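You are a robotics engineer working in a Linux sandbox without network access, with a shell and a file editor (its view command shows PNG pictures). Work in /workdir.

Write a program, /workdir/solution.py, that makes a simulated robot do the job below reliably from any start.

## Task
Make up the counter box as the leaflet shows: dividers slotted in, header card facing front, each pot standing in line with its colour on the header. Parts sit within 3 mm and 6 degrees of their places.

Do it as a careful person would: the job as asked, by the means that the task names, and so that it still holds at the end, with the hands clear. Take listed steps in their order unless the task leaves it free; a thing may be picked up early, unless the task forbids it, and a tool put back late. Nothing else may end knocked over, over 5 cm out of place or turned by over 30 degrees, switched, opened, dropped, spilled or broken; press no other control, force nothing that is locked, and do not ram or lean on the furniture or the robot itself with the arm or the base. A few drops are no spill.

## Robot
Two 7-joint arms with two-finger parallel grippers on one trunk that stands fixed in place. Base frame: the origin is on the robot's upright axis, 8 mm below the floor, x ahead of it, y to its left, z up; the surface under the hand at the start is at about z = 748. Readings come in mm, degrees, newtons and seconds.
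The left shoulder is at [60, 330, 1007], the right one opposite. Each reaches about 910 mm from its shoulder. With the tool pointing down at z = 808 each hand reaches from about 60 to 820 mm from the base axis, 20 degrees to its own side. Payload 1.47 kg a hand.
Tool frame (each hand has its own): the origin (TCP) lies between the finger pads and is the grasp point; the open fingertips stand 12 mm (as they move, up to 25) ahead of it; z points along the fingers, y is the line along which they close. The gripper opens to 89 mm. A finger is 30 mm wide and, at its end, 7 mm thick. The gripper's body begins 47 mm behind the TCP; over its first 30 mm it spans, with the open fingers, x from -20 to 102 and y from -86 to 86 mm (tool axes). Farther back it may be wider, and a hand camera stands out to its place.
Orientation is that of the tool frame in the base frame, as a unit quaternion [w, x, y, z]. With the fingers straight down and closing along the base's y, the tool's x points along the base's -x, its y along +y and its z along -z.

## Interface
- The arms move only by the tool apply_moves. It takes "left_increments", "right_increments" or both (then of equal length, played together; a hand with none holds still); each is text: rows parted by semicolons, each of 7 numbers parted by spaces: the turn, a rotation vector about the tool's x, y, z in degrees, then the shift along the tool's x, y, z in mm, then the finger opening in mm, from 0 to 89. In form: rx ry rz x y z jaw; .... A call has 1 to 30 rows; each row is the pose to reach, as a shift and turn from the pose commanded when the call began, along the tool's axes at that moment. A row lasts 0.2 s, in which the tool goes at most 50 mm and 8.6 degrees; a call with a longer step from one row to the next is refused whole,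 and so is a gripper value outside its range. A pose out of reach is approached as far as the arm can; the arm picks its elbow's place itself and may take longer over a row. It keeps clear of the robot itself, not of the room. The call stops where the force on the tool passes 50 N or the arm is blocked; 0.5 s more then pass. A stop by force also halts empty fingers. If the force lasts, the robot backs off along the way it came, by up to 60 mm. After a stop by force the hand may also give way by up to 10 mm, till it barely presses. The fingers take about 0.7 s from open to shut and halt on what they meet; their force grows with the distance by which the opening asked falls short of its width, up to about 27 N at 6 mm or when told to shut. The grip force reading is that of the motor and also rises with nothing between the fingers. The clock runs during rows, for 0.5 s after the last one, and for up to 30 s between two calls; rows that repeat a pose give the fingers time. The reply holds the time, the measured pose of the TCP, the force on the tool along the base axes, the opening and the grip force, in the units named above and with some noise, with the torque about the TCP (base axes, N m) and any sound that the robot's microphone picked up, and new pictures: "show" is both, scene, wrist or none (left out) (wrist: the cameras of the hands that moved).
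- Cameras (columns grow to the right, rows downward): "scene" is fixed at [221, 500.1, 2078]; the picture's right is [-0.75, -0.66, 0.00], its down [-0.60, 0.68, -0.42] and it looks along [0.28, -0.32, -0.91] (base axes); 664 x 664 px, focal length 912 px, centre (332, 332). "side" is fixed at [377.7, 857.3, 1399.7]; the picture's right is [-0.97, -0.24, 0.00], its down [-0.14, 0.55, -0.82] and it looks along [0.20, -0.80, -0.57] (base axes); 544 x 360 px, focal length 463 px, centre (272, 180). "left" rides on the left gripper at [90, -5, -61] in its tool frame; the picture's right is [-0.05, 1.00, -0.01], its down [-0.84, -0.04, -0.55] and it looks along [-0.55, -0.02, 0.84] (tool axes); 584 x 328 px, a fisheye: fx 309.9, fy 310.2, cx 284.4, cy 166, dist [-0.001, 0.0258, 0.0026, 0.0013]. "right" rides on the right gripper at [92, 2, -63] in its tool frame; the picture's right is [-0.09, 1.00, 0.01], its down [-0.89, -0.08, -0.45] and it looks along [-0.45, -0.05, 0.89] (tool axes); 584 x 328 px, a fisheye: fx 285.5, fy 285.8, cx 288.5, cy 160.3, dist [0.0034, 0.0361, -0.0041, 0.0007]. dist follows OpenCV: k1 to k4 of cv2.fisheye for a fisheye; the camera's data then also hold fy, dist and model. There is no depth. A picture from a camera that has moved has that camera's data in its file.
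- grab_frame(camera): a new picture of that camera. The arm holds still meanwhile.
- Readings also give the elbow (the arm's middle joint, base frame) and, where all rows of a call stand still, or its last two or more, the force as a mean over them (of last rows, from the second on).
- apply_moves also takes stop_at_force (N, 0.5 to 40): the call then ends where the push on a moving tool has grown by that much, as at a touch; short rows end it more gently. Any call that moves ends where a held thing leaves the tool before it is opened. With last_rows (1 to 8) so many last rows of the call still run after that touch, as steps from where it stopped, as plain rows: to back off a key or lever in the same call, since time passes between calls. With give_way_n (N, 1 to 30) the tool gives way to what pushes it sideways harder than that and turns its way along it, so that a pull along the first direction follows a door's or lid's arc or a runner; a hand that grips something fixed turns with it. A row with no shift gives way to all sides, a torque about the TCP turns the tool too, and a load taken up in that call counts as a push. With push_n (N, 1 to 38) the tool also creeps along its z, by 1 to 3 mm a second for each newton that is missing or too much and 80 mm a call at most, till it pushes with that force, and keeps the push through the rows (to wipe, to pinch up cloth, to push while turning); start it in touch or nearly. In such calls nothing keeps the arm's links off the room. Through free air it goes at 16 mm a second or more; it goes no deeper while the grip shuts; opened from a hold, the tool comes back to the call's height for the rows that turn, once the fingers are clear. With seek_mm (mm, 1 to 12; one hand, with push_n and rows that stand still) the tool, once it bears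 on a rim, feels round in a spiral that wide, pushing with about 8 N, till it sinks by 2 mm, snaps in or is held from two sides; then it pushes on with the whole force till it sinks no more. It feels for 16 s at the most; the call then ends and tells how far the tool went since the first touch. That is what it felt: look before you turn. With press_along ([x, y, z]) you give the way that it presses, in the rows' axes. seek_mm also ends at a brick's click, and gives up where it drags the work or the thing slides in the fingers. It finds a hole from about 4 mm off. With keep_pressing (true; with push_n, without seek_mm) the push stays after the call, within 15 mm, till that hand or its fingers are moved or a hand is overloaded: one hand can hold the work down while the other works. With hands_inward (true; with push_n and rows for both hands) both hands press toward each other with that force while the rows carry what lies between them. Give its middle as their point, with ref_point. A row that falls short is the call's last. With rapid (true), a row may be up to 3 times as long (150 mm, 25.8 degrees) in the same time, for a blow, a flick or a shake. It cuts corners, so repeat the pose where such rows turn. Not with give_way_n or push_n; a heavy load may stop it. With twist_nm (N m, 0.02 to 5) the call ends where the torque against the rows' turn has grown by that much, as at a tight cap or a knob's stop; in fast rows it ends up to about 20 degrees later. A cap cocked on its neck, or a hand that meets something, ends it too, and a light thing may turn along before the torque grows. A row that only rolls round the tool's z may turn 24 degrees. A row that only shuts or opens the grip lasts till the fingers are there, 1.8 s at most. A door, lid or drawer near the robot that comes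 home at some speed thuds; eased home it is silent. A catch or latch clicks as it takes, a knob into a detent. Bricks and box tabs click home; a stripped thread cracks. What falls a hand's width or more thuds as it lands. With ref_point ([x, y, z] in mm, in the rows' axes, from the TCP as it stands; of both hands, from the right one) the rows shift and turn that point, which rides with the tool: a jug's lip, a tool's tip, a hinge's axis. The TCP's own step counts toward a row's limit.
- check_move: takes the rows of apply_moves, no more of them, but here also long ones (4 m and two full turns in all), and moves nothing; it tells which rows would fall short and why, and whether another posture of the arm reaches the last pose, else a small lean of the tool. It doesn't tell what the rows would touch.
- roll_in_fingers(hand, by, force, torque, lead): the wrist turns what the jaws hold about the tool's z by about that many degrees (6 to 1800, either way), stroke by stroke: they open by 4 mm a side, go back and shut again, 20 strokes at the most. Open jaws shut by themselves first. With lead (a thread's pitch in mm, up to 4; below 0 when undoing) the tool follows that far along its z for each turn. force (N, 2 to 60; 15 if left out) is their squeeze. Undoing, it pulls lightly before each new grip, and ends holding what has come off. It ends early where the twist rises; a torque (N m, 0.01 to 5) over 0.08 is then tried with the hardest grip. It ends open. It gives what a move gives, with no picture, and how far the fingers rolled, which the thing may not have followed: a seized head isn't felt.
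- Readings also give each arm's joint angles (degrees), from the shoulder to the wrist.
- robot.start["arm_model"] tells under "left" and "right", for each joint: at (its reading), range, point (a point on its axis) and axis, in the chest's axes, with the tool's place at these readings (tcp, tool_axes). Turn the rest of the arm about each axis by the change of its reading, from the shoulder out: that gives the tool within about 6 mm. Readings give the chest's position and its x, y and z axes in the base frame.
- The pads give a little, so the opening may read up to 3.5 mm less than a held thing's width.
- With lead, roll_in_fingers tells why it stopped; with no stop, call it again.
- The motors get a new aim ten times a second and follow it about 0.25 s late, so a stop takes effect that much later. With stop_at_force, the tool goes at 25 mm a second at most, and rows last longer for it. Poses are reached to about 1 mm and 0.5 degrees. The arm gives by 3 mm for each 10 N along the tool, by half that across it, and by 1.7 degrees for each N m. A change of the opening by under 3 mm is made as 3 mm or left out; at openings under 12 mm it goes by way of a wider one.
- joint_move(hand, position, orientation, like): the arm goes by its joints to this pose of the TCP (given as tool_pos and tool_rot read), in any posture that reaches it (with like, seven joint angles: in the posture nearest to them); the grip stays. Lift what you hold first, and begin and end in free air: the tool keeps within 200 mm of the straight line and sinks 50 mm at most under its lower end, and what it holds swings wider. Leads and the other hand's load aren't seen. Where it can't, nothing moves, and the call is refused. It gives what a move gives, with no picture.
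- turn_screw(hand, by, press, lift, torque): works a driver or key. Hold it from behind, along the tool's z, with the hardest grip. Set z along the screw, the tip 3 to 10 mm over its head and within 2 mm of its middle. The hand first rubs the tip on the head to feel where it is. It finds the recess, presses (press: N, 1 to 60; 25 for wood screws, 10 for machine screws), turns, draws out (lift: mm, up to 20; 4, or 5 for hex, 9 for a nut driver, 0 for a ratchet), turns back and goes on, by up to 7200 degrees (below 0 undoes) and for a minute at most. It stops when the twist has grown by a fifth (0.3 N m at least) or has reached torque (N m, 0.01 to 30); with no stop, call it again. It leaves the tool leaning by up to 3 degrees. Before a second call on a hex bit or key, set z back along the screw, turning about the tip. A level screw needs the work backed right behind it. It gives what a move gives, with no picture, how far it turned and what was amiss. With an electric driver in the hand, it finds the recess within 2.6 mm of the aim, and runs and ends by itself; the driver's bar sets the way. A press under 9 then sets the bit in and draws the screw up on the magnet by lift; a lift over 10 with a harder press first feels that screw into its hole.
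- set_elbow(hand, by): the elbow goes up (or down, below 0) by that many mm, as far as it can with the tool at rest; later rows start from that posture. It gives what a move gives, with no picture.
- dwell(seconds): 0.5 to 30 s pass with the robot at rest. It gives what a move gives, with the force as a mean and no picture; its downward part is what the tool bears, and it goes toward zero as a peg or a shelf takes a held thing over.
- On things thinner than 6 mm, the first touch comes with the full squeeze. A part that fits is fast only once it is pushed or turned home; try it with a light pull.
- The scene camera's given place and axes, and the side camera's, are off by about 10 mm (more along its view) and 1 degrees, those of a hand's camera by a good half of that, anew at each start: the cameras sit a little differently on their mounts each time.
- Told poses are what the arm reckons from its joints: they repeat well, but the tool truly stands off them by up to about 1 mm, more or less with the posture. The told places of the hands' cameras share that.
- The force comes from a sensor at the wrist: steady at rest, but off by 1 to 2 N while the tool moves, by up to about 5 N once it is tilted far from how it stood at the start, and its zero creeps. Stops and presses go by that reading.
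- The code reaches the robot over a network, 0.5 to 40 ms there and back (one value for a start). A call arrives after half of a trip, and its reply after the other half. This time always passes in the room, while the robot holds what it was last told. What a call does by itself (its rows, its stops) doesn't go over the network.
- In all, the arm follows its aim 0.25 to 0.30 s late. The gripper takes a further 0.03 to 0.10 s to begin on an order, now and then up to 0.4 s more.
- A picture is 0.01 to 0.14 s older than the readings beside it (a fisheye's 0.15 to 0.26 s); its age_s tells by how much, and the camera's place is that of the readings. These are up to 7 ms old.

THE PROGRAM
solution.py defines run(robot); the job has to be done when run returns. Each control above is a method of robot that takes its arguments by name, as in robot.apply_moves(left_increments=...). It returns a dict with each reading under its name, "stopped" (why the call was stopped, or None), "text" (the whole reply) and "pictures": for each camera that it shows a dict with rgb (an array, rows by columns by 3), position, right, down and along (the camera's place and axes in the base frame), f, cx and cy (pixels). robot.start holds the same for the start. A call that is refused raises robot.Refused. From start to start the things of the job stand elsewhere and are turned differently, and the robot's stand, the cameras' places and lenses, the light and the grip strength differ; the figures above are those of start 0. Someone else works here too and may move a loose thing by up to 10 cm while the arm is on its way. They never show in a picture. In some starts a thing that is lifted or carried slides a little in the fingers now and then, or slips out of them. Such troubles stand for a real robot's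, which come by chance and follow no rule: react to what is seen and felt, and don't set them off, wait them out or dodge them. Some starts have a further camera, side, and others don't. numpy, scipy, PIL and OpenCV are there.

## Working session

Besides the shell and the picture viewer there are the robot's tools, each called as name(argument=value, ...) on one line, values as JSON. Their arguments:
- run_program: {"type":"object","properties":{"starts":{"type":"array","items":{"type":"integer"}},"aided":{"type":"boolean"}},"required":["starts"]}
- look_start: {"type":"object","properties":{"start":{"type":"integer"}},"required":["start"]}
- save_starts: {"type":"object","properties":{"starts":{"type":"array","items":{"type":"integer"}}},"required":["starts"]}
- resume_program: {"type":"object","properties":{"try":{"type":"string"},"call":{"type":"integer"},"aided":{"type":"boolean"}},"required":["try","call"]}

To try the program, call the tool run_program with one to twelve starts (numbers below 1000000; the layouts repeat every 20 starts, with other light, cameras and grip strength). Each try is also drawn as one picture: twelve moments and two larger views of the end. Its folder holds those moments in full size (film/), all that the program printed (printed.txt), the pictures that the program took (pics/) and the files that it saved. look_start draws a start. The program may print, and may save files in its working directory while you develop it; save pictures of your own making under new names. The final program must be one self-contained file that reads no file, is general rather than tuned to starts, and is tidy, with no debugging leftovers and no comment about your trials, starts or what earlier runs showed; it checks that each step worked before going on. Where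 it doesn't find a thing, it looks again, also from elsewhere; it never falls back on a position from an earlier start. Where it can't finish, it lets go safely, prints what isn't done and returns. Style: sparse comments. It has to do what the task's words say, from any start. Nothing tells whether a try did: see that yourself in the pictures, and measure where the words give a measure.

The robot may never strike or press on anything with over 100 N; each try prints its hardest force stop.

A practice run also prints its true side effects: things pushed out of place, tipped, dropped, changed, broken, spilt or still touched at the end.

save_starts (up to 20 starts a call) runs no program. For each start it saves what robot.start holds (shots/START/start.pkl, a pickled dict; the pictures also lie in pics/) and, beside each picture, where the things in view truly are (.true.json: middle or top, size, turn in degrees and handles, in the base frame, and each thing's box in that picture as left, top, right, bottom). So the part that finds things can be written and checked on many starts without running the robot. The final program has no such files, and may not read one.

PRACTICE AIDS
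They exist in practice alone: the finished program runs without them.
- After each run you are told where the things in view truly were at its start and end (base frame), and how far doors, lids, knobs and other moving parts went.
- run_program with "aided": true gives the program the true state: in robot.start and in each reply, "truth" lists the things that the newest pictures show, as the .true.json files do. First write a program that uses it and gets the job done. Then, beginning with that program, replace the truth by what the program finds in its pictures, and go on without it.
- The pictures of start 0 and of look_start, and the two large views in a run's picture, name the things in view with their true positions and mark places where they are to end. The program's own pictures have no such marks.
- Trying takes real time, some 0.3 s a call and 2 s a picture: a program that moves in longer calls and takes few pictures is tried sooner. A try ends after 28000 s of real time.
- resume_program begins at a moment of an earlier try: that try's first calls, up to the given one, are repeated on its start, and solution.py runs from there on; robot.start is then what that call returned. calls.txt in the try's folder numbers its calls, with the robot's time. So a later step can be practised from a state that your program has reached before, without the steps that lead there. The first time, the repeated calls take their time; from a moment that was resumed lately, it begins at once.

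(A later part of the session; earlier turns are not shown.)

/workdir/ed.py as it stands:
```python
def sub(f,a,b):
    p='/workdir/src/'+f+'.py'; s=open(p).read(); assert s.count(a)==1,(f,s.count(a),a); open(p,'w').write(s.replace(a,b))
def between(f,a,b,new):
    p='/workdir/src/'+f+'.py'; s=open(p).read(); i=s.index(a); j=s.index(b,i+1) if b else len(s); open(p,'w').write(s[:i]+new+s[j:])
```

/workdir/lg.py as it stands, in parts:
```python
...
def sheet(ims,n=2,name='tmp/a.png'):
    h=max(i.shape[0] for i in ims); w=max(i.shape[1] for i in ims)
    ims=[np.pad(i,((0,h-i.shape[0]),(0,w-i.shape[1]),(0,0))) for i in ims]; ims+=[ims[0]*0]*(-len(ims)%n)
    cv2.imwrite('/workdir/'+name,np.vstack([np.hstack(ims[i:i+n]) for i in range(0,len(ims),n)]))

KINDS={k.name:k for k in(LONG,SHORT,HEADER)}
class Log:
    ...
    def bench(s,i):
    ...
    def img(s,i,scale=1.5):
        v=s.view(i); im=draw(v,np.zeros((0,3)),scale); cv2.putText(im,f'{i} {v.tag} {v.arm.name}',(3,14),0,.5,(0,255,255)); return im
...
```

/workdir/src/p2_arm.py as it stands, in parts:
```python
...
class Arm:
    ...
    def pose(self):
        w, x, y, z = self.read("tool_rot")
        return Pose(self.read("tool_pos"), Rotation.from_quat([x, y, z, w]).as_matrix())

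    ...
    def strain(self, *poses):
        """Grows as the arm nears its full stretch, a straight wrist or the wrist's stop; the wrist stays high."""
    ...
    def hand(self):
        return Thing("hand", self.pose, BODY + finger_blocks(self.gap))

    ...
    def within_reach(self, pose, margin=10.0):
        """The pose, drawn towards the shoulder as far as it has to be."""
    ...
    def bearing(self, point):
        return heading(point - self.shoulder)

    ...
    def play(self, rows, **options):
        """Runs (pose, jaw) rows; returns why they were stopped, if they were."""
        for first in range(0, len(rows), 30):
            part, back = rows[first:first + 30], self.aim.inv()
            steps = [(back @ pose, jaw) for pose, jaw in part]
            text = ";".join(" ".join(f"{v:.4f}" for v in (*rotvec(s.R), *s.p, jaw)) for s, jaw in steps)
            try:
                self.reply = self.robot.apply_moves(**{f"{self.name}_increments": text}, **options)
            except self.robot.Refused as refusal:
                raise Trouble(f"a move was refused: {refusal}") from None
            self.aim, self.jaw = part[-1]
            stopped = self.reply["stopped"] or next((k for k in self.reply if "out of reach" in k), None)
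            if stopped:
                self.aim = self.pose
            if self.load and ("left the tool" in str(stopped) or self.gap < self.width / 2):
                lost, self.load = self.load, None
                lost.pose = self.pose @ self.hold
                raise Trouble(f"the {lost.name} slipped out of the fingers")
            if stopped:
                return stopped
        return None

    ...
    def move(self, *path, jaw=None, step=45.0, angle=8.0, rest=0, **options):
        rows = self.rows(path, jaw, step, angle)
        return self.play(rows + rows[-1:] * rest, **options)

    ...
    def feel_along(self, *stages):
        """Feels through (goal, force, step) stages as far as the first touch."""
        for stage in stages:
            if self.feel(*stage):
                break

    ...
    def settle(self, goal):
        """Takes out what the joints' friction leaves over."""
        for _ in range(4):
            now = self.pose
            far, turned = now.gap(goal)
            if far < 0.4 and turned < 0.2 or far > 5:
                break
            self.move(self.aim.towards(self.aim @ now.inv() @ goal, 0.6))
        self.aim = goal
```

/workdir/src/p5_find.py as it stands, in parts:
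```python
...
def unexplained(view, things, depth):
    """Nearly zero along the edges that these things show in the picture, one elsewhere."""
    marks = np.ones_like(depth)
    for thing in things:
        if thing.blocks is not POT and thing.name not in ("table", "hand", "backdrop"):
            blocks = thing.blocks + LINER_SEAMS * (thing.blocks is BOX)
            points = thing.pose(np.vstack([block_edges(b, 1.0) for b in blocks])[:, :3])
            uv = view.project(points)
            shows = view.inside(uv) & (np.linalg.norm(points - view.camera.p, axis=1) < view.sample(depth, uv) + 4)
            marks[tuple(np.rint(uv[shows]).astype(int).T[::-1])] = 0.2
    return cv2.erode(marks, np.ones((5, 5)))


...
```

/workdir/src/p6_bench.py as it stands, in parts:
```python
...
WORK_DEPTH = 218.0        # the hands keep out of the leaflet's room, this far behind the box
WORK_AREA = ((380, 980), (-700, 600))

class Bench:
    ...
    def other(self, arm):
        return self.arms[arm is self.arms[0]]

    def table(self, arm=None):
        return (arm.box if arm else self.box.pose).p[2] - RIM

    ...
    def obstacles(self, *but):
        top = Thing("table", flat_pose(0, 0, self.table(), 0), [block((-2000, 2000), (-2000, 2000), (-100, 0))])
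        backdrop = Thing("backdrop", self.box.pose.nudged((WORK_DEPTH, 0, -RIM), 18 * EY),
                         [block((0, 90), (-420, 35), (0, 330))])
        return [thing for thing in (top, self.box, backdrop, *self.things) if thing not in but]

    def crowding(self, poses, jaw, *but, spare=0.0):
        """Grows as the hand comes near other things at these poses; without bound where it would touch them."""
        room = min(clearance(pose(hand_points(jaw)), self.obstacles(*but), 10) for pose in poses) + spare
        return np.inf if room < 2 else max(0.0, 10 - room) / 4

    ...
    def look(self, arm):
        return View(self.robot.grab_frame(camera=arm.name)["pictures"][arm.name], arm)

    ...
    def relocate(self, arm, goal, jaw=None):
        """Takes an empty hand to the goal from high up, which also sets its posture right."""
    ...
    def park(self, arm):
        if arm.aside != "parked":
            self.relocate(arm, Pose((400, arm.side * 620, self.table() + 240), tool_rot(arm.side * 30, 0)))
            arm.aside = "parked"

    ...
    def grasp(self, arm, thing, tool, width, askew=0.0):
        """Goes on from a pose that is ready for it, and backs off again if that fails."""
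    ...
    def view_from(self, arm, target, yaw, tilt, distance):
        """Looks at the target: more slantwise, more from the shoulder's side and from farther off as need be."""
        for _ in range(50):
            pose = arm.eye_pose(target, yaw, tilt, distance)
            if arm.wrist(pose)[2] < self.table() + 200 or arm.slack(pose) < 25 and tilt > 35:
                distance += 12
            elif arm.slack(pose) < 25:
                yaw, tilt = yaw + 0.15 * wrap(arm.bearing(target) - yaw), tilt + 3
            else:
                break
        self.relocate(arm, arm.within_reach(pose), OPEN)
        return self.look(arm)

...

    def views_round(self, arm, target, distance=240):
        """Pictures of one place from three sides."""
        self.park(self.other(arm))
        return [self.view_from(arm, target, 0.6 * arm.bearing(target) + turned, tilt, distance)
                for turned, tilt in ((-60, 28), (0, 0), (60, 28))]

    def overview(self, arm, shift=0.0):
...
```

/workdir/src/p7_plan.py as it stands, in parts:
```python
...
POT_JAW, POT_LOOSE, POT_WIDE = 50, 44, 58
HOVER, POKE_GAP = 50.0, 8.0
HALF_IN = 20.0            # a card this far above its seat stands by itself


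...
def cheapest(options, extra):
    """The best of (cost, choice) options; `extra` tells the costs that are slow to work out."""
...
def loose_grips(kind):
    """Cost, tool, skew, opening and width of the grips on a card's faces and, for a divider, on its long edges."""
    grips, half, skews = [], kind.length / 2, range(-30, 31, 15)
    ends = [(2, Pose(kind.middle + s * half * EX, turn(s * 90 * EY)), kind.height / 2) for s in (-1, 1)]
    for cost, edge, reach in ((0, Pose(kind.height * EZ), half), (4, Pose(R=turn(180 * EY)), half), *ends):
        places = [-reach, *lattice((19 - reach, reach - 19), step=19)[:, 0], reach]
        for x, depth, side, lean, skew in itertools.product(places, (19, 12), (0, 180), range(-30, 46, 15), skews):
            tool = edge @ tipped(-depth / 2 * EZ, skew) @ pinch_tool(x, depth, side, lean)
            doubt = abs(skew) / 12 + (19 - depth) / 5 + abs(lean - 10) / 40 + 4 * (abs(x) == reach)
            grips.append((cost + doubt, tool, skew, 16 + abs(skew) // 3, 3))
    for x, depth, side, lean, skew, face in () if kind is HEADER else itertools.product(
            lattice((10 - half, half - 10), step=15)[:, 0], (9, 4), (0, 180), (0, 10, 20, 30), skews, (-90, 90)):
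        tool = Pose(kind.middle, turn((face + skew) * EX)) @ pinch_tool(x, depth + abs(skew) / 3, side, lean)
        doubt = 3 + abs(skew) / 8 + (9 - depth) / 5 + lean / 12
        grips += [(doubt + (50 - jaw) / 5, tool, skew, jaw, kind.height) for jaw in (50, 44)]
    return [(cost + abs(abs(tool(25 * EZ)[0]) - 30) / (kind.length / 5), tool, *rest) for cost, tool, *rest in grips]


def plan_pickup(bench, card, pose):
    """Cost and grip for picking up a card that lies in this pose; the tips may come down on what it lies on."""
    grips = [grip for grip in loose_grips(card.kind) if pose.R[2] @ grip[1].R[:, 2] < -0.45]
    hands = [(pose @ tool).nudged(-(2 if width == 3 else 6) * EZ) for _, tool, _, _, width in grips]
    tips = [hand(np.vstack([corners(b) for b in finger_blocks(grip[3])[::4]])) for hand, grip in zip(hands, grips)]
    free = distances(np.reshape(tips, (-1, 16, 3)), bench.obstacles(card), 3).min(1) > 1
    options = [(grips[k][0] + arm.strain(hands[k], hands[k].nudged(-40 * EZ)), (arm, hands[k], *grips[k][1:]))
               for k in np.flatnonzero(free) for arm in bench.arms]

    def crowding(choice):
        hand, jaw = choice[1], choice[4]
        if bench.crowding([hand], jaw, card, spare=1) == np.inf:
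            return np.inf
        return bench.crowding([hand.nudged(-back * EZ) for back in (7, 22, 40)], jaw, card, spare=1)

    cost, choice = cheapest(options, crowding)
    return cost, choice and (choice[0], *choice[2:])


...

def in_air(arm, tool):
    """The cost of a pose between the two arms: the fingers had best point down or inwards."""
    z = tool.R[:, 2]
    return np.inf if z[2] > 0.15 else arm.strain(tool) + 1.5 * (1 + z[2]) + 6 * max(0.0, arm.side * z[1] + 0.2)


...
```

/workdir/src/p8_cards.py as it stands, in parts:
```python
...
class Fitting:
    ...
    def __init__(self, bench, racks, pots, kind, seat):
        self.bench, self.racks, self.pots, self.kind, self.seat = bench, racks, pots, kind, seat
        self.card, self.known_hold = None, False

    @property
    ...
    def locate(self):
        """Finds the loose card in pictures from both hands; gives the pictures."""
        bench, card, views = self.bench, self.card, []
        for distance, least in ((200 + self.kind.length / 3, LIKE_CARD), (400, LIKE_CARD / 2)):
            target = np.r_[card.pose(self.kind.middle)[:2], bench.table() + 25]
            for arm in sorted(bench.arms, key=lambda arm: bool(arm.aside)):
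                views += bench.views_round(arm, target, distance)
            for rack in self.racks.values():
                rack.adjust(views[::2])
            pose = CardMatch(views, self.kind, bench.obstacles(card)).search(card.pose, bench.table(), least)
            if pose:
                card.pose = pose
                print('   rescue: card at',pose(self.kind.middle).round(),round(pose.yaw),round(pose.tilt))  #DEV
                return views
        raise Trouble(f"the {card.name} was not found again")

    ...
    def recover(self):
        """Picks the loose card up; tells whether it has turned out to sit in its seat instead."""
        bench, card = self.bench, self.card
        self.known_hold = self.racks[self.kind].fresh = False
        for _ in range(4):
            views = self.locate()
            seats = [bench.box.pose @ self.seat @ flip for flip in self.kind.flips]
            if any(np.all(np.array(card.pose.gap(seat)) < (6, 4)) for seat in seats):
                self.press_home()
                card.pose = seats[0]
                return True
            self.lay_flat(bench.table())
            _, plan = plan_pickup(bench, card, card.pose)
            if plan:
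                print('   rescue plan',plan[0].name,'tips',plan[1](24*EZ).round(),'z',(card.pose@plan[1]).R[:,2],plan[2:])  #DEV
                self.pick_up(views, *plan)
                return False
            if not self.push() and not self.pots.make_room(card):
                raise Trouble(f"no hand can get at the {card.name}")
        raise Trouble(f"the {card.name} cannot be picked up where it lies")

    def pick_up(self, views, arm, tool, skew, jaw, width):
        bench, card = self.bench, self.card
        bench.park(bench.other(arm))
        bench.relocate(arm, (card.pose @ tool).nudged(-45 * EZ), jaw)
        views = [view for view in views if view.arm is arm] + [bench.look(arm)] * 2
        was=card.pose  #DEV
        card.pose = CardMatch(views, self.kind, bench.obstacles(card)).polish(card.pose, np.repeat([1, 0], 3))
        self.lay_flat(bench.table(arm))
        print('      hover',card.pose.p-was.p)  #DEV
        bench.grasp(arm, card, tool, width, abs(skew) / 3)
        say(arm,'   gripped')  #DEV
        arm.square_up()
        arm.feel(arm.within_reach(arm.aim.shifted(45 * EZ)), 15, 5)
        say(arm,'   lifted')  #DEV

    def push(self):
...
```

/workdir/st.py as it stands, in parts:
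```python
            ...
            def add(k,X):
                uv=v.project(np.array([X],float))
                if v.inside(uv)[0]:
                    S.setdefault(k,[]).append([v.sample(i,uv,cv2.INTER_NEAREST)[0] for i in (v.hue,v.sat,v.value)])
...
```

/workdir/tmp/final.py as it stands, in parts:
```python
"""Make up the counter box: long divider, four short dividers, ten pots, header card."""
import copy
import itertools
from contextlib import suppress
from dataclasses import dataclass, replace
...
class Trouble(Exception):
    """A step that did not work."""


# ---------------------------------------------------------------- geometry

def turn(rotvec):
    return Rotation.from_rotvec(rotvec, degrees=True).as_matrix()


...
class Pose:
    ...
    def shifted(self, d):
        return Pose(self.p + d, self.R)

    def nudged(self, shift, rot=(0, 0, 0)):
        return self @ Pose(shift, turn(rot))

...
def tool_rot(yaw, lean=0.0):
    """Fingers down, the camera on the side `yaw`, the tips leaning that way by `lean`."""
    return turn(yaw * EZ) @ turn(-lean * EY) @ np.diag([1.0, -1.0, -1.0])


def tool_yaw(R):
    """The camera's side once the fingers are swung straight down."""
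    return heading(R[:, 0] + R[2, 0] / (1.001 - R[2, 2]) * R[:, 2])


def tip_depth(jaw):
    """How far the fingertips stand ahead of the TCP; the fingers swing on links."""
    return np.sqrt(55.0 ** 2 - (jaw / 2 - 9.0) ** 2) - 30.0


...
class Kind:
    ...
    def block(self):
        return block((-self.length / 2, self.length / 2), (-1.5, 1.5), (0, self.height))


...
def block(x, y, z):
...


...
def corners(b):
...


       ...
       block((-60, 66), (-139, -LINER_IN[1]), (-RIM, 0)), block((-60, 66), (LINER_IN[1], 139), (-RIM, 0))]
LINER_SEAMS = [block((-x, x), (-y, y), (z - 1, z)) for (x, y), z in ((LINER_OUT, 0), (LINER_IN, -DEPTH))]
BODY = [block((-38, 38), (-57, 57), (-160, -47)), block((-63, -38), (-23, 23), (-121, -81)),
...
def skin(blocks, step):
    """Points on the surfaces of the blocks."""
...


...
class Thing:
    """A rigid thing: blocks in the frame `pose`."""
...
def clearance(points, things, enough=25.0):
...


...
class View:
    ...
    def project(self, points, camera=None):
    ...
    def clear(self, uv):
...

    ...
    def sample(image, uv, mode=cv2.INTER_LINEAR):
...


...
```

```bash
cd /workdir && python - <<'EOF'
from lg import *
A=Log('025_start140'); B=Log('025_start151')
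sheet([A.img(46,1.4),A.img(45,1.4),B.img(50,1.4),B.img(56,1.4),B.img(61,1.4),B.img(80,1.4)],2)
EOF
```

```text
(no output)
```

View /workdir/tmp/a.png

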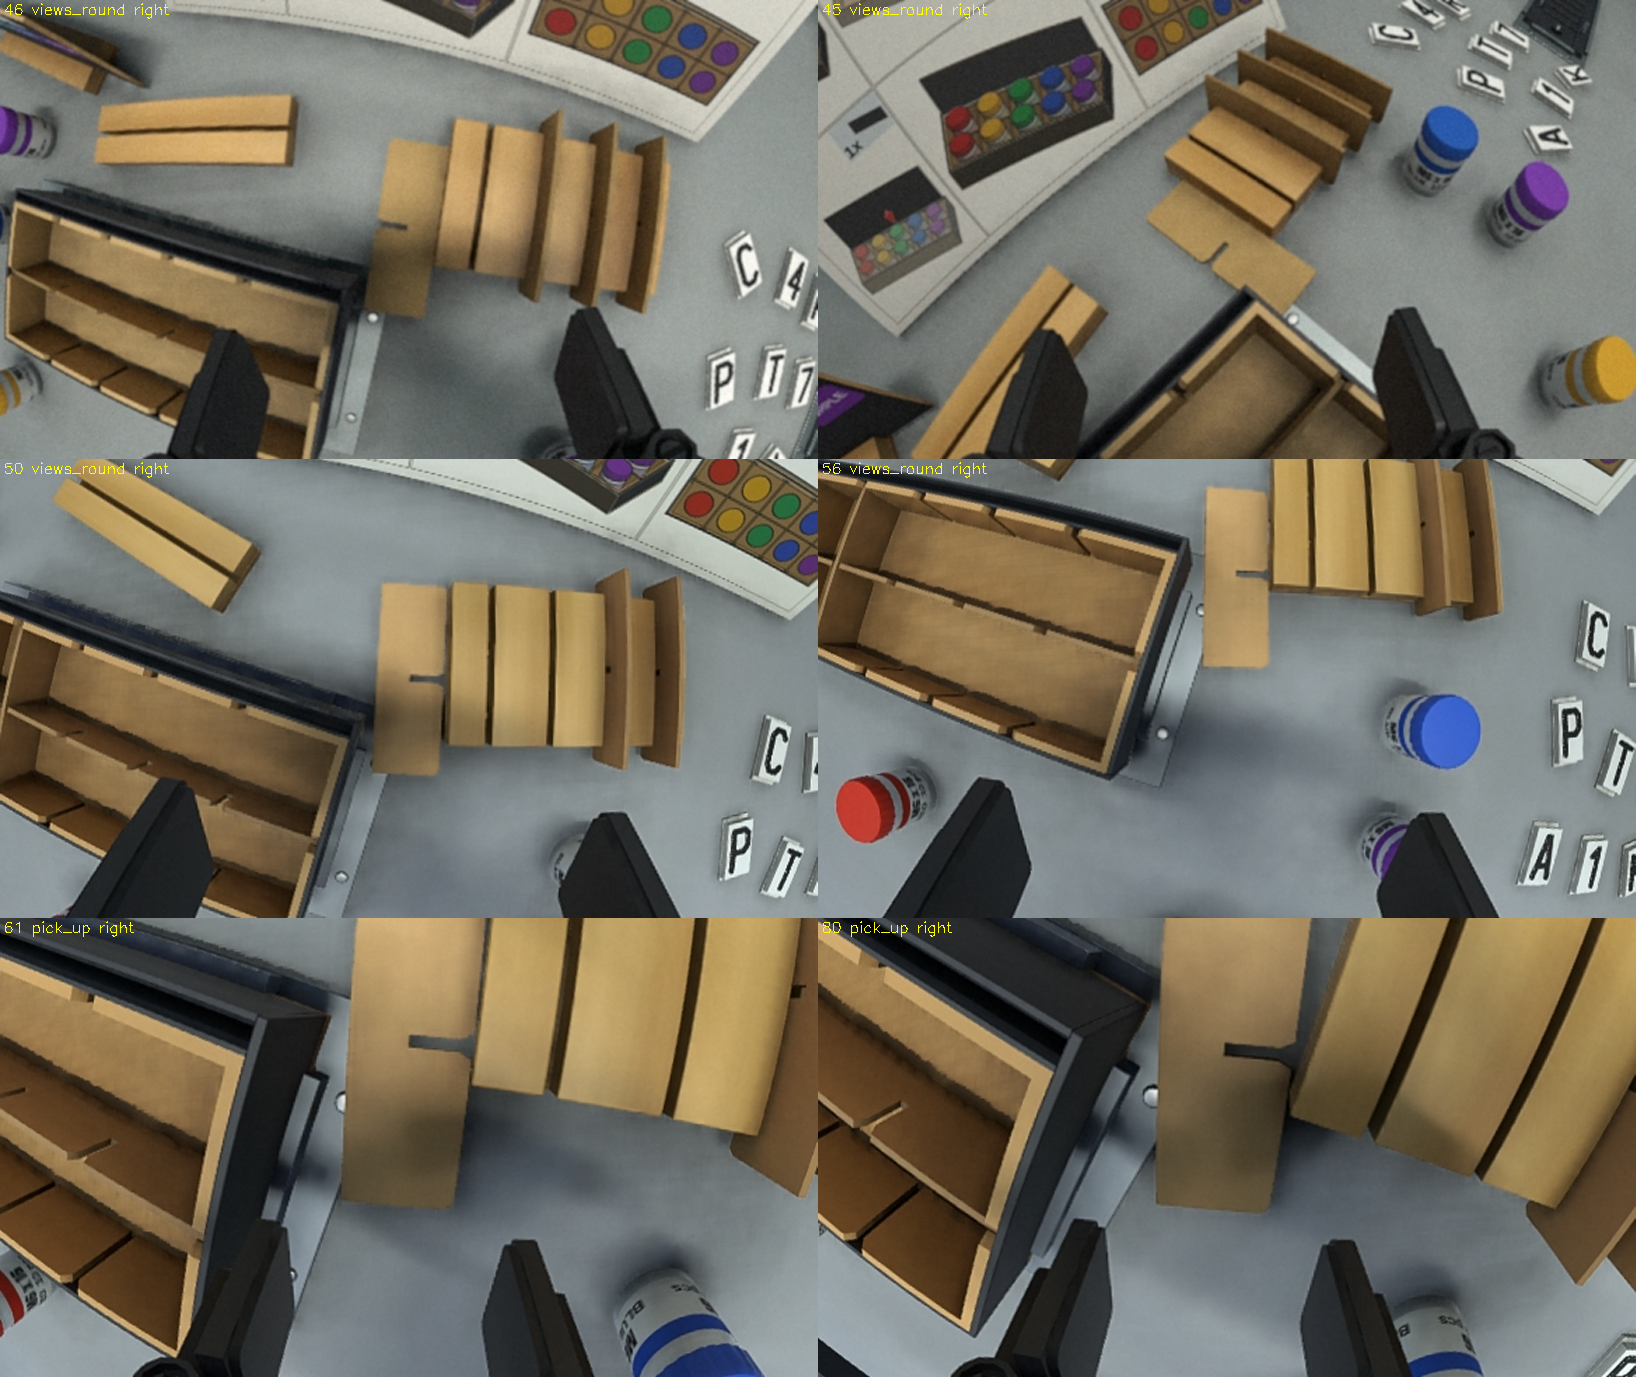

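```bash
cd /workdir && grep -il "drag" runs/*/out.txt runs/*/printed.txt 2>/dev/null | head -20; grep -h -A4 -B2 -i "drag" runs/*/out.txt | grep -v "  pic" | cut -c1-160 | head -80; cat t37.py
```

```text
runs/022_start111/out.txt
runs/022_start124/out.txt
      ways [ 1089.1 -2235.6  1089.1 -2235.6]
   rescue: card at [783. 108. 755.] 96 89
   rescue drag left [782.39 109.12 782.69] [-4.33 39.76  0.  ]
   pressing l t 907.6 F [-0.4, 0.0, 2.0] gap 0.0 slack 49 [-1, 60, 22, 68, 8, 35, -58] 
   dragged l t 910.0 F [-0.2, -0.3, 0.2] gap 0.0 slack 61 [-6, 57, 23, 72, 8, 34, -62] 
--
      ways [  855.1 -2206.6   855.1 -2208.6]
   rescue: card at [783. 108. 756.] 96 89
   rescue drag left [782.89 108.69 783.53] [-2.22 19.88  0.  ]
   pressing l t 969.1 F [-0.4, -0.1, 2.0] gap 0.0 slack 48 [-1, 60, 22, 67, 7, 35, -58] 
   dragged l t 970.7 F [-0.2, -0.4, 0.3] gap 0.0 slack 54 [-3, 59, 23, 70, 7, 34, -60] 
--
      ways [-300.6 -346.9 -346.9 -300.6]
   rescue: card at [ 694. -132.  754.] 83 15
   rescue drag right [714.5  -25.51 780.7 ] [ -2.56 -19.84   0.  ]
   pressing r t 229.4 F [-0.1, -0.2, -1.0] gap 0.0 slack 57 [30, 55, -6, 71, -2, 40, 29] 
   dragged r t 231.5 F [-0.4, -0.2, -1.0] gap 0.0 slack 68 [29, 53, -6, 76, -2, 37, 28] 
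   TRUE new long divider [ 689. -131.  755.] yaw 87.0 tilt 27 [737.0, 772.0] in box [ 74. -24. -32.]
"""pickup and push plans at logged card rescues"""
from lg import *
for run in sys.argv[1:]:
    L=Log(run); last=None
    for i in range(17,len(L)):
        for n,p,R in L.L[i]['things']:
            if n in KINDS and Pose(p,R).tilt>8 and not L.L[i]['hold'] and (last is None or np.linalg.norm(p-last)>4) and any(t['name']==n and np.linalg.norm(Pose(p,R)(KINDS[n].middle)-t['centre'])<4 for t in L.L[i]['truth']):
                last=p; b=L.bench(i)[0]; c=[t for t in b.things if np.allclose(t.pose.p,p)][0]; t0=time.time()
                cost,g=plan_pickup(b,c,c.pose); t1=time.time(); q=plan_push(b,c)
                print(run,i,n,c.pose(c.kind.middle).round(),round(c.pose.tilt),'pick',round(cost,1),g and (g[0].name,g[1](24*EZ).round(),g[2:]),'push',q and (q[0].name,q[1].p.round(),round(tool_yaw(q[1].R)),q[2].round(),round(plan_pickup(b,c,c.pose.shifted(q[2]))[0],1)),'%.1f %.1f s'%(t1-t0,time.time()-t1))
```

```bash
cd /workdir && for f in runs/0*/out.txt; do grep -A12 "slipped out" $f | grep "slipped out\|TRUE new" | head -4 | sed "s|^|$(dirname $f | cut -c6-) |" | cut -c1-150; done | head -70; grep -l "held thing left" runs/024*/calls.txt; head -5 runs/024_start1003/calls.txt | cut -c1-200
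```

```text
014_start10 TROUBLE the short divider slipped out of the fingers [ 703.38 -377.51  778.64]
014_start13 TROUBLE the green pot slipped out of the fingers [616.07   5.96 813.08]
014_start13    TRUE new green bolt pot [664.  75. 759.] yaw -100.0 tilt 89 [731.0, 786.0] in box [ 12. 209. -30.]
014_start13    TRUE new blue bolt pot [663. 112. 769.] yaw -174.0 tilt 0 [740.0, 798.0] in box [  6. 245. -20.]
015_start16 TROUBLE the gold pot slipped out of the fingers
015_start16    TRUE new gold bolt pot [ 561. -341.  770.] yaw 11.0 tilt 180 [741.0, 799.0] in box [ -33. -242.  -21.]
015_start16 TROUBLE the purple pot slipped out of the fingers
015_start16    TRUE new purple bolt pot [ 511. -342.  770.] yaw 35.0 tilt 180 [741.0, 799.0] in box [ -82. -248.  -21.]
015_start2 TROUBLE the gold pot slipped out of the fingers
015_start2    TRUE new gold bolt pot [625.  58. 799.] yaw 28.0 tilt 53 [760.0, 838.0] in box [-20.  48.   3.]
015_start2 TROUBLE the purple pot slipped out of the fingers
015_start2    TRUE new purple bolt pot [ 480. -157.  766.] yaw -142.0 tilt 89 [744.0, 788.0] in box [-163. -169.  -30.]
015_start9 TROUBLE the gold pot slipped out of the fingers
015_start9    TRUE new gold bolt pot [461. -68. 776.] yaw -125.0 tilt 180 [747.0, 805.0] in box [-162.  -25.  -21.]
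015_start9 TROUBLE the blue pot slipped out of the fingers
015_start9    TRUE new blue bolt pot [646. 189. 766.] yaw 40.0 tilt 89 [744.0, 788.0] in box [ 37. 221. -31.]
016_start101 TROUBLE the short divider slipped out of the fingers
016_start101    TRUE new short divider [ 723. -258.  761.] yaw 177.0 tilt 90 [759.0, 762.0] in box [ 107. -257.  -28.]
016_start117 TROUBLE the short divider slipped out of the fingers
021_start107 TROUBLE the red pot slipped out of the fingers
021_start107 TROUBLE the red pot slipped out of the fingers
021_start107    TRUE new red bolt pot [567.  76. 807.] yaw 113.0 tilt 84 [780.0, 835.0] in box [-33.  77.  16.]
021_start107    TRUE new gold bolt pot [575.  47. 782.] yaw -58.0 tilt 20 [746.0, 817.0] in box [-28.  47.  -9.]
021_start109 TROUBLE the red pot slipped out of the fingers
021_start109    TRUE new red bolt pot [ 682. -223.  766.] yaw 4.0 tilt 89 [740.0, 792.0] in box [  51. -191.  -31.]
021_start120 TROUBLE the red pot slipped out of the fingers
021_start120    TRUE new red bolt pot [ 622. -124.  767.] yaw -8.0 tilt 89 [742.0, 792.0] in box [  24. -208.  -31.]
022_start111 TROUBLE the long divider slipped out of the fingers
022_start111    TRUE new long divider [671.  -1. 779.] yaw 80.0 tilt 127 [744.0, 815.0] in box [37. 20. -7.]
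022_start111 TROUBLE the header card slipped out of the fingers
022_start111    TRUE new header card [782. 108. 756.] yaw -84.0 tilt 90 [737.0, 775.0] in box [138. 138. -30.]
022_start122 TROUBLE the long divider slipped out of the fingers
022_start122    TRUE new long divider [738.  41. 750.] yaw 90.0 tilt 95 [747.0, 753.0] in box [ 93.  33. -46.]
022_start122 TROUBLE the header card slipped out of the fingers
022_start122    TRUE new header card [812. 146. 773.] yaw -111.0 tilt 77 [747.0, 800.0] in box [166. 139. -23.]
022_start123 TROUBLE the long divider slipped out of the fingers
022_start123    TRUE new long divider [657.  -1. 775.] yaw 82.0 tilt 89 [752.0, 798.0] in box [ 19.   8. -19.]
022_start123 TROUBLE the header card slipped out of the fingers
022_start123    TRUE new header card [744. 179. 783.] yaw -95.0 tilt 66 [745.0, 821.0] in box [ 93. 194. -11.]
022_start124 TROUBLE the long divider slipped out of the fingers
022_start124    TRUE new long divider [ 693. -131.  756.] yaw 83.0 tilt 16 [737.0, 774.0] in box [ 78. -24. -31.]
022_start126 TROUBLE the long divider slipped out of the fingers
022_start126    TRUE new long divider [ 627. -163.  794.] yaw 82.0 tilt 90 [793.0, 796.0] in box [34.  1.  2.]
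022_start126 TROUBLE the header card slipped out of the fingers
022_start126    TRUE new header card [901.  53. 757.] yaw -66.0 tilt 101 [744.0, 770.0] in box [287. 241. -35.]
022_start128 TROUBLE the long divider slipped out of the fingers
022_start128    TRUE new long divider [688. -60. 764.] yaw 85.0 tilt 25 [746.0, 782.0] in box [ 75. -26. -32.]
023_start124 TROUBLE the long divider slipped out of the fingers
023_start124    TRUE new long divider [ 712. -141.  756.] yaw 79.0 tilt 124 [737.0, 775.0] in box [ 97. -32. -31.]
023_start124 TROUBLE the long divider slipped out of the fingers
023_start124    TRUE new long divider [602. -77. 773.] yaw -74.0 tilt 103 [744.0, 802.0] in box [-17.  24. -14.]
023_start128 TROUBLE the long divider slipped out of the fingers
023_start128    TRUE new long divider [702. -64. 755.] yaw 85.0 tilt 69 [746.0, 763.0] in box [ 89. -28. -41.]
023_start129 TROUBLE the long divider slipped out of the fingers
023_start129    TRUE new long divider [703.  -9. 770.] yaw 93.0 tilt 64 [747.0, 793.0] in box [ 82.  20. -27.]
023_start130 TROUBLE the long divider slipped out of the fingers
023_start130    TRUE new long divider [ 758. -150.  769.] yaw 78.0 tilt 90 [768.0, 771.0] in box [144.  12. -27.]
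023_start132 TROUBLE the long divider slipped out of the fingers
023_start132    TRUE new long divider [684. -18. 765.] yaw 91.0 tilt 66 [746.0, 783.0] in box [ 90.  -8. -31.]
023_start133 TROUBLE the long divider slipped out of the fingers
023_start133    TRUE new long divider [ 703. -142.  767.] yaw 87.0 tilt 7 [740.0, 793.0] in box [ 80.  -1. -22.]
023_start134 TROUBLE the long divider slipped out of the fingers
023_start134    TRUE new long divider [ 796. -254.  767.] yaw 91.0 tilt 90 [765.0, 768.0] in box [177. -14. -27.]
023_start135 TROUBLE the long divider slipped out of the fingers
023_start135    TRUE new long divider [710. -29. 759.] yaw 87.0 tilt 40 [744.0, 775.0] in box [ 87.  -1. -34.]
025_start149 TROUBLE the purple pot slipped out of the fingers
025_start149    TRUE new purple bolt pot [617. 166. 766.] yaw -77.0 tilt 89 [739.0, 793.0] in box [  8. 200. -31.]
1 2.4 s apply_moves
2 4.8 s apply_moves
3 7.8 s joint_move
4 8.9 s apply_moves
5 10.6 s joint_move
```

```bash
cd /workdir && cat > t39.py <<'EOF'
from lg import *
L=Log('025_start151'); ims=[]
for i in (50,56,37,1):
    b,v=L.bench(i); box=v.arm.box
    xs=np.arange(110,-110,-1/2.); ys=np.arange(200,-200,-1/2.)
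    g=np.stack(np.meshgrid(xs,ys,indexing='ij'),-1); P=box(np.dstack([g,np.full(g.shape[:2],-RIM+3)]))
    im=v.sample(v.rgb,v.project(P))[...,::-1].astype(np.uint8).copy()
    for x in range(-100,101,20): cv2.line(im,(0,int((110-x)*2)),(8,int((110-x)*2)),(0,255,255)); cv2.line(im,(792,int((110-x)*2)),(800,int((110-x)*2)),(0,255,255))
    for y in range(-180,181,20): cv2.line(im,(int((200-y)*2),0),(int((200-y)*2),8),(0,255,255))
    ims.append(im)
sheet(ims,2)
EOF
python t39.py; sed -n '/rescue plan right tips/,/pressed/p' runs/025_start143/out.txt | grep -v "  pic" | cut -c1-170 | head -50
```

```text
   rescue plan right tips [-36.   0.  23.] z [ 0.26  0.01 -0.97] (0, 16, 3)
      hover [ 0.11 -0.36  0.02]
   gripped r t 313.9 F [-1.0, -0.4, 0.5] gap 2.8 slack 160 [1, 31, 5, 105, -8, 28, 8] 
   lifted r t 316.2 F [-0.9, -0.4, 0.2] gap 2.8 slack 156 [1, 27, 6, 104, -7, 34, 7] 
   show plan right z [-0.26  0.48 -0.84] yaw 4 card up [ 0.5  -0.43  0.75] 0
   showing r t 319.2 F [-0.5, 1.3, -2.1] gap 2.8 slack 192 [1, 7, 24, 112, 32, 66, 6] 
   TRUE hold short divider [-0.1  0.7 -0.5] tilt 41
   TRUE hold short divider [-0.1  0.7 -0.5] tilt 41
   TRUE hold short divider [-0.1  0.7 -0.5] tilt 41
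      measure 2.5 0.24 [-0.55 -0.45 -0.57] [ 2.   -0.23 -0.21]
      ways [178.5 147.6 147.6 178.5]
   show plan right z [-0.26  0.48 -0.84] yaw 4 card up [ 0.5  -0.43  0.75] 0
   showing r t 342.0 F [-0.3, 1.4, -2.0] gap 2.8 slack 191 [1, 7, 24, 111, 32, 66, 6] 
   TRUE hold short divider [-0.2  0.4  0.1] tilt 41
   TRUE hold short divider [-0.2  0.4  0.1] tilt 41
   TRUE hold short divider [-0.2  0.4  0.1] tilt 41
      measure 2.5 0.23 [-0.26 -0.29  0.01] [ 2.16 -0.41  0.07]
      ways [163.7 127.6 127.6 163.7]
   show plan right z [-0.27  0.48 -0.83] yaw 4 card up [ 0.5  -0.43  0.75] 0
   showing r t 364.6 F [-0.4, 1.3, -2.2] gap 2.8 slack 190 [1, 8, 24, 111, 32, 67, 6] 
   TRUE hold short divider [-0.3  0.   0.1] tilt 41
   TRUE hold short divider [-0.3  0.   0.1] tilt 41
   TRUE hold short divider [-0.1  0.9 -0.3] tilt 41
      measure 2.5 0.25 [-0.03  0.52  0.16] [-1.55  0.29 -0.3 ]
      ways [184.4 155.1 155.1 184.4]
TROUBLE no hand has the short divider by its top edge
   show plan right z [-0.26  0.48 -0.84] yaw 4 card up [ 0.5  -0.43  0.75] 0
   showing r t 387.4 F [-0.3, 1.5, -2.3] gap 2.8 slack 189 [1, 8, 24, 111, 32, 67, 6] 
   TRUE hold short divider [-0.6  0.2  0. ] tilt 41
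   TRUE hold short divider [-0.6  0.2  0. ] tilt 41
   TRUE hold short divider [-0.6  0.2  0. ] tilt 41
      measure 2.5 0.23 [-0.36 -1.06 -0.25] [ 2.85 -0.26 -0.09]
      ways [170.2 138.7 138.7 170.2]
      lock right (131, array([-0.65,  0.12, -0.51]), array([ 0.02, -0.18,  0.08]))
      lock left (121, array([-0.38,  0.59, -0.43]), array([-0.06,  0.03, -0.02]))
      measure 1 0.16 [-0.1  -0.   -0.77] [ 0.   -0.37  0.  ]
   inserted 0 15.3 r t 425.2 F [-1.1, -0.6, 0.4] gap 2.8 slack 161 [23, 31, 8, 105, -22, 33, 52] stopped in row 6 (right hand): the force on the tool changed by as muc
      lock left (121, array([-0.68,  0.39, -0.47]), array([-0.06,  0.03, -0.13]))
      seated 0.48 [ 0.01 -0.   -1.5 ] 1.0
   pressed 0.4 r t 433.1 F [-3.3, -1.6, 7.9] gap 0.0 slack 75 [18, 44, 12, 78, -10, 57, 36] 
```

View /workdir/tmp/a.png

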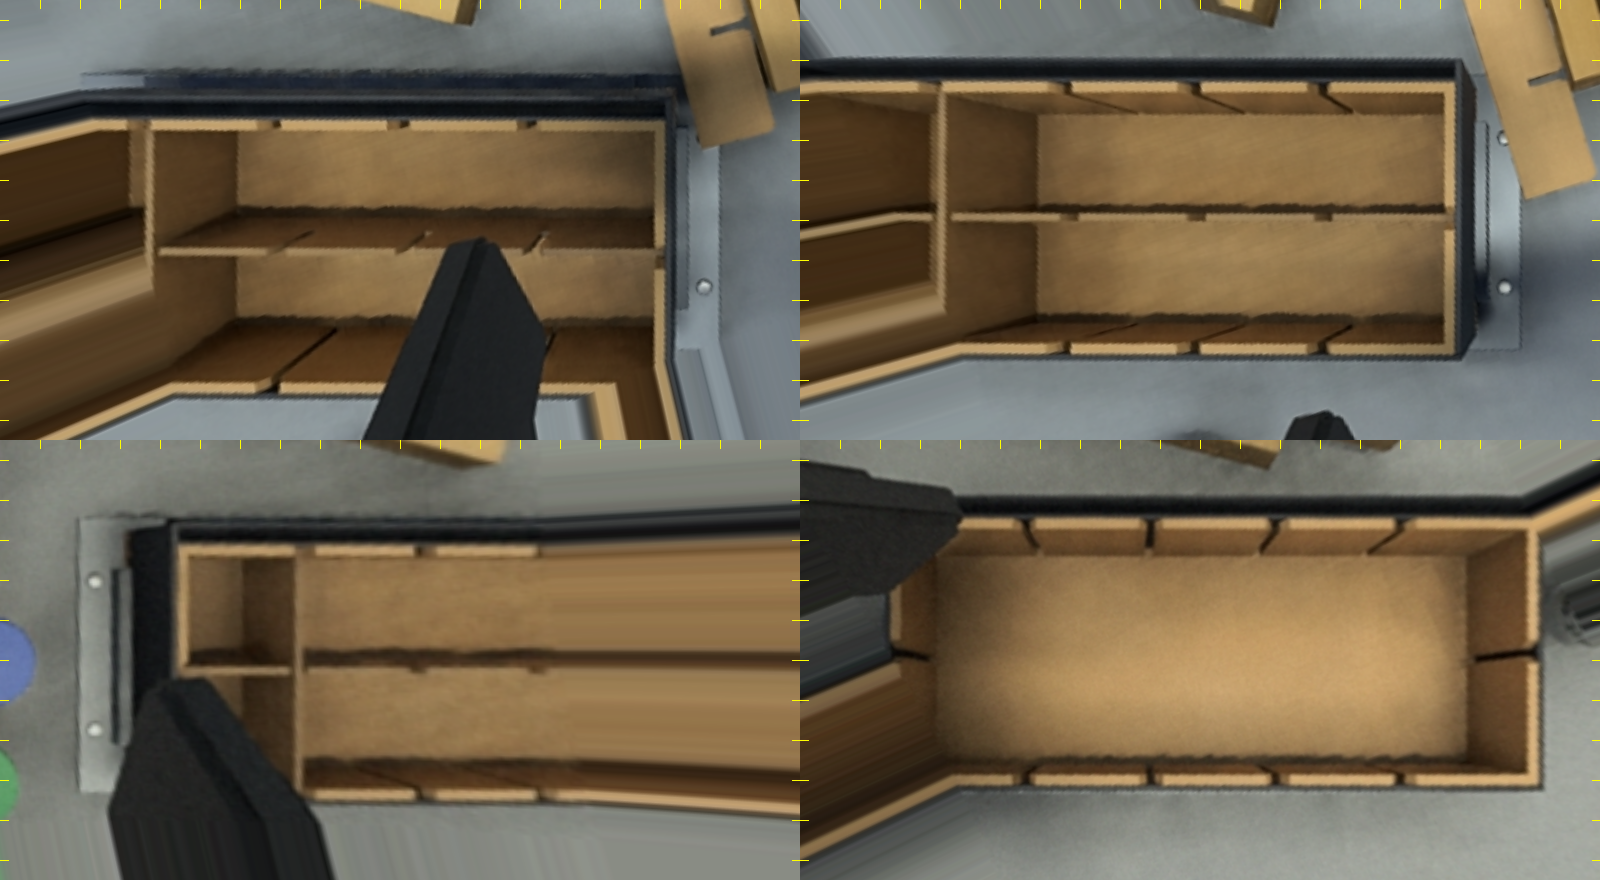

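```bash
cd /workdir && python - <<'EOF'
from ed import *
sub('p1_base','import copy\n','import copy\nimport heapq\n')
sub('p2b_shapes','''LINER_SEAMS =''','''PLATE = [block(x, (-y, y), (-RIM, height - RIM))
         for x, y, height in (((-65, 72), 160, 3), ((-38, 44), 156, 5.5), ((-42, 47), 145, 12))]
LINER_SEAMS =''')
sub('p6_bench','''        return [thing for thing in (top, self.box, backdrop, *self.things) if thing not in but]''',
'''        plate = Thing("plate", self.box.pose, PLATE)
        return [thing for thing in (top, self.box, plate, backdrop, *self.things) if thing not in but]''')
sub('p5_find','''thing.name not in ("table", "hand", "backdrop")''','''thing.name not in ("table", "plate", "hand", "backdrop")''')
sub('p7_plan','HALF_IN = 20.0 ','HALF_IN = 26.0 ')
sub('p7_plan','''        doubt = 3 + abs(skew) / 8 + (9 - depth) / 5 + lean / 12
        grips += [(doubt + (50 - jaw) / 5, tool, skew, jaw, kind.height) for jaw in (50, 44)]
''','''        doubt = 3 + abs(skew) / 8 + (9 - depth) / 5 + lean / 12
        if not lean or abs(tool((-15, 0, tip_depth(kind.height)))[0]) < half - 8:
            grips += [(doubt + (50 - jaw) / 5, tool, skew, jaw, kind.height) for jaw in (50, 44)]
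''')
sub('p7_plan','''def plan_pickup(bench, card, pose):''','''def plan_pickup(bench, card, pose, missed=()):''')
sub('p7_plan','''        return bench.crowding([hand.nudged(-back * EZ) for back in (7, 22, 40)], jaw, card, spare=1)
''','''        again = sum(max(choice[2].gap(tool)) < 14 for tool in missed)
        return 3 * again + bench.crowding([hand.nudged(-back * EZ) for back in (7, 22, 40)], jaw, card, spare=1)
''')
sub('p7_plan','''def in_air(arm, tool):''','''def slides(bench, card):
    """Cost and shifts of the ways along which a flat card can slide over the table."""
    points, things = card.pose(skin(card.blocks, 8)), bench.obstacles(card)[1:]
    least, axes = min(2.0, clearance(points, things)) - 3, 7 * turn(card.pose.yaw * EZ).T[:2]
    queue, visited, ways = [(0.0, [(0, 0)])], set(), []
    while queue:
        cost, way = heapq.heappop(queue)
        if way[-1] in visited or len(way) > 22:
            continue
        visited.add(way[-1])
        (i, j), room = way[-1], clearance(points + way[-1] @ axes, things, 15)
        if room > least:
            if len(way) > 2 and i % 2 == j % 2 == 0:
                ways.append((cost + (15 - room) / 5, way @ axes))
            for di, dj in itertools.product((-1, 0, 1), repeat=2):
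                heapq.heappush(queue, (cost + np.hypot(di, dj) * max(0.2, 0.7 - room / 4), way + [(i + di, j + dj)]))
    return sorted(ways, key=lambda way: way[0])[:60]


def plan_drag(bench, card):
    """Arm, pose of the shut fingers on a flat card, and shifts to where it is easy to pick up; or None."""
    tools = []
    for arm, along, turned, lean in itertools.product(bench.arms, (0, -20, 20), range(0, 360, 45), (0, 15, 30)):
        R = tool_rot(card.pose.yaw + turned, lean)
        tip = R @ (-15 * bool(lean), 0, tip_depth(0))
        tool = Pose(card.pose(card.kind.middle + along * EX) + 1.5 * EZ - tip, R)
        cost = arm.strain(tool) + lean / 15 + abs(along) / 15
        if cost < np.inf:
            tools.append((cost + bench.crowding([tool], 0, card, spare=2), (arm, tool)))

    def fingers(way):
        def cost(choice):
            poses = [choice[1].shifted(shift) for shift in way]
            return choice[0].strain(*poses) + bench.crowding(poses, 0, card, spare=2)

        return cheapest(sorted(tools, key=lambda option: option[0])[:12], cost)[1]

    _, way = cheapest(slides(bench, card), lambda way:
                      plan_pickup(bench, card, card.pose.shifted(way[-1]))[0] - 3 if fingers(way) else np.inf)
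    return None if way is None else (*fingers(way), way)


def in_air(arm, tool):''')
sub('p8_cards','''        self.card, self.known_hold = None, False
''','''        self.card, self.known_hold, self.missed = None, False, []
''')
sub('p8_cards','''        for _ in range(4):
            views = self.locate()''','''        for attempt in range(4):
            views = self.locate()''')
sub('p8_cards','''            _, plan = plan_pickup(bench, card, card.pose)
            if plan:
''','''            cost, plan = plan_pickup(bench, card, card.pose, self.missed)
            print('   pickup cost',cost)  #DEV
            if cost + len(self.missed) > EASY_GRIP + 3 * attempt and self.drag():
                continue
            if plan:
''')
sub('p8_cards','''        bench.grasp(arm, card, tool, width, abs(skew) / 3)
''','''        self.missed.append(tool)
        bench.grasp(arm, card, tool, width, abs(skew) / 3)
''')
sub('p8_cards','''        say(arm,'   lifted')  #DEV
''','''        self.missed.clear()
        say(arm,'   lifted')  #DEV

    def drag(self):
        """Slides a card that lies on the table out into the open, under the fingertips; False if there is no way."""
        bench, card = self.bench, self.card
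        plan = card.pose(corners(self.kind.block))[:, 2].max() < bench.table() + 12 and plan_drag(bench, card)
        if not plan:
            return False
        arm, tool, way = plan
        print('   rescue drag',arm.name,tool.p,tool.R[:,2],way[-1],len(way))  #DEV
        bench.park(bench.other(arm))
        bench.relocate(arm, tool.shifted(40 * EZ), 0)
        arm.feel_along((tool.shifted(6 * EZ), 6, 5), (tool.shifted(-6 * EZ), 4, 1.5))
        start = arm.aim
        arm.move(*(start.shifted(shift - 2 * EZ) for shift in way), step=5)
        say(arm,'   dragged')  #DEV
        card.pose = card.pose.shifted(way[-1])
        arm.move(arm.within_reach(arm.aim.shifted(50 * EZ)), step=15)
        return True
''')
sub('p7_plan','''HOVER, POKE_GAP = 50.0, 8.0
''','''HOVER, POKE_GAP = 50.0, 8.0
EASY_GRIP = 6.5
''')
sub('p8_cards','''            for arm in sorted(bench.arms, key=lambda arm: bool(arm.aside)):
                views += bench.views_round(arm, target, distance)
''','''            arms = [arm for arm in bench.arms if arm.side * target[1] > -CROSS_REACH]
            for k, arm in enumerate((sorted(arms, key=lambda arm: bool(arm.aside)) * 2)[:2]):
                views += bench.views_round(arm, target, distance, k if len(arms) == 1 else 0)
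''')
sub('p6_bench','''    def views_round(self, arm, target, distance=240):
        """Pictures of one place from three sides."""
        self.park(self.other(arm))
        return [self.view_from(arm, target, 0.6 * arm.bearing(target) + turned, tilt, distance)
                for turned, tilt in ((-60, 28), (0, 0), (60, 28))]
''','''    def views_round(self, arm, target, distance=240, slantwise=False):
        """Pictures of one place from three sides."""
        self.park(self.other(arm))
        sides = ((-35, 42), (0, 35), (35, 42)) if slantwise else ((-60, 28), (0, 0), (60, 28))
        return [self.view_from(arm, target, 0.6 * arm.bearing(target) + turned, tilt, distance)
                for turned, tilt in sides]
''')
sub('p8_cards','''            for k, arm in enumerate((sorted(arms, key=lambda arm: bool(arm.aside)) * 2)[:2]):
                views += bench.views_round(arm, target, distance, k if len(arms) == 1 else 0)
''','''            for arm in sorted(arms, key=lambda arm: bool(arm.aside)):
                views += bench.views_round(arm, target, distance)
            if len(arms) == 1:
                views += bench.views_round(arms[0], target, distance, slantwise=True)
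''')
sub('p6_bench','''WORK_AREA =''','''CROSS_REACH = 260.0
WORK_AREA =''')
sub('p6_bench','''        self.relocate(arm, arm.within_reach(pose), OPEN)
        return self.look(arm)''','''        with suppress(OutOfReach):
            self.relocate(arm, arm.within_reach(pose), OPEN)
        return self.look(arm)''')
sub('p6_bench','''        if stopped:
            raise Trouble(f"the {arm.name} arm was stopped on its way: {stopped}")''','''        if stopped:
            mishap = OutOfReach if "out of reach" in stopped else Trouble
            raise mishap(f"the {arm.name} arm was stopped on its way: {stopped}")''')
sub('p1_base','''    """A step that did not work."""

''','''    """A step that did not work."""


class OutOfReach(Trouble):
    """An arm fell short of its goal."""

''')
EOF
cat > t37.py <<'EOF'
"""pickup, drag and push plans at logged card rescues"""
from lg import *
for run in sys.argv[1:]:
    L=Log(run); last=None
    for i in range(17,len(L)):
        for n,p,R in L.L[i]['things']:
            if n in KINDS and Pose(p,R).tilt>8 and not L.L[i]['hold'] and (last is None or np.linalg.norm(p-last)>4) and any(t['name']==n and np.linalg.norm(Pose(p,R)(KINDS[n].middle)-t['centre'])<4 for t in L.L[i]['truth']):
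                last=p; b=L.bench(i)[0]; c=[t for t in b.things if np.allclose(t.pose.p,p)][0]; t0=time.time()
                cost,g=plan_pickup(b,c,c.pose); t1=time.time(); top=c.pose(corners(c.kind.block))[:,2].max()-b.table()
                q=top<12 and plan_drag(b,c)
                print(run,i,n,b.box.pose.inv()(c.pose(c.kind.middle)).round(),round(c.pose.tilt),'top',round(top,1),'pick',round(cost,1),g and (g[0].name,g[1](24*EZ).round(),g[2:]),'drag',q and (q[0].name,q[1].p.round(),round(tool_yaw(q[1].R)),q[2][::2,:2].round().tolist(),round(plan_pickup(b,c,c.pose.shifted(q[2][-1]))[0],1)),'%.1f %.1f s'%(t1-t0,time.time()-t1))
EOF
ls runs | tr '\n' ' '; python t37.py 025_start140 025_start151 025_start149 025_start142
```

```text
002_start0 003_start0 004_start0 005_start0 006_start0 007_start0 008_start0 008_start14 009_start0 010_start0 011_start0 013_start1 013_start2 013_start3 013_start4 014_start10 014_start11 014_start13 014_start14 014_start5 014_start6 014_start7 014_start8 015_start1 015_start12 015_start15 015_start16 015_start17 015_start18 015_start2 015_start4 015_start9 016_start101 016_start102 016_start103 016_start104 016_start111 016_start113 016_start117 016_start118 021_start107 021_start109 021_start110 021_start111 021_start112 021_start115 021_start117 021_start119 021_start120 021_start216 021_start241 021_start265 022_start111 022_start122 022_start123 022_start124 022_start126 022_start128 023_start124 023_start128 023_start129 023_start130 023_start132 023_start133 023_start134 023_start135 024_start1000 024_start1001 024_start1002 024_start1003 024_start1004 024_start1005 024_start1006 024_start1007 025_start140 025_start141 025_start142 025_start143 025_start148 025_start149 025_start150 025_start151 025_start140 41 short divider [ 102.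 -161.  -44.] 91 top 9.6 pick inf None drag ('right', array([707., -77., 782.]), 44, [[0.0, 0.0], [14.0, -0.0], [28.0, 7.0], [35.0, 21.0]], np.float64(3.9)) 0.2 1.0 s
025_start151 45 short divider [  93. -155.  -45.] 88 top 7.7 pick inf None drag ('right', array([ 718., -180.,  769.]), 9, [[0.0, 0.0], [14.0, 2.0], [28.0, 5.0], [40.0, 14.0], [45.0, 29.0]], np.float64(3.8)) 0.1 1.5 s
025_start151 61 short divider [  68. -164.  -45.] 82 top 8.4 pick 7.2 ('right', array([-45.,   4.,  19.]), (0, 44, 38.0)) drag ('right', array([ 664., -192.,  767.]), 57, [[0.0, 0.0], [3.0, -14.0]], np.float64(4.7)) 0.1 1.4 s
025_start151 99 short divider [  64. -162.  -45.] 82 top 8.1 pick inf None drag ('right', array([ 661., -188.,  767.]), 7, [[0.0, 0.0], [2.0, -14.0]], np.float64(4.7)) 0.1 1.3 s
025_start149 41 short divider [ 116. -147.  -47.] 90 top 3.0 pick 9.2 ('right', array([45., -2., 19.]), (0, 44, 38.0)) drag ('right', array([ 754., -171.,  779.]), 16, [[0.0, 0.0], [13.0, 4.0], [18.0, 12.0]], np.float64(5.7)) 0.1 3.8 s
025_start142 49 short divider [ 102. -218.  -27.] 89 top 23.3 pick 3.0 ('right', array([-30.,   9.,  19.]), (0, 50, 38.0)) drag False 0.1 0.0 s
```

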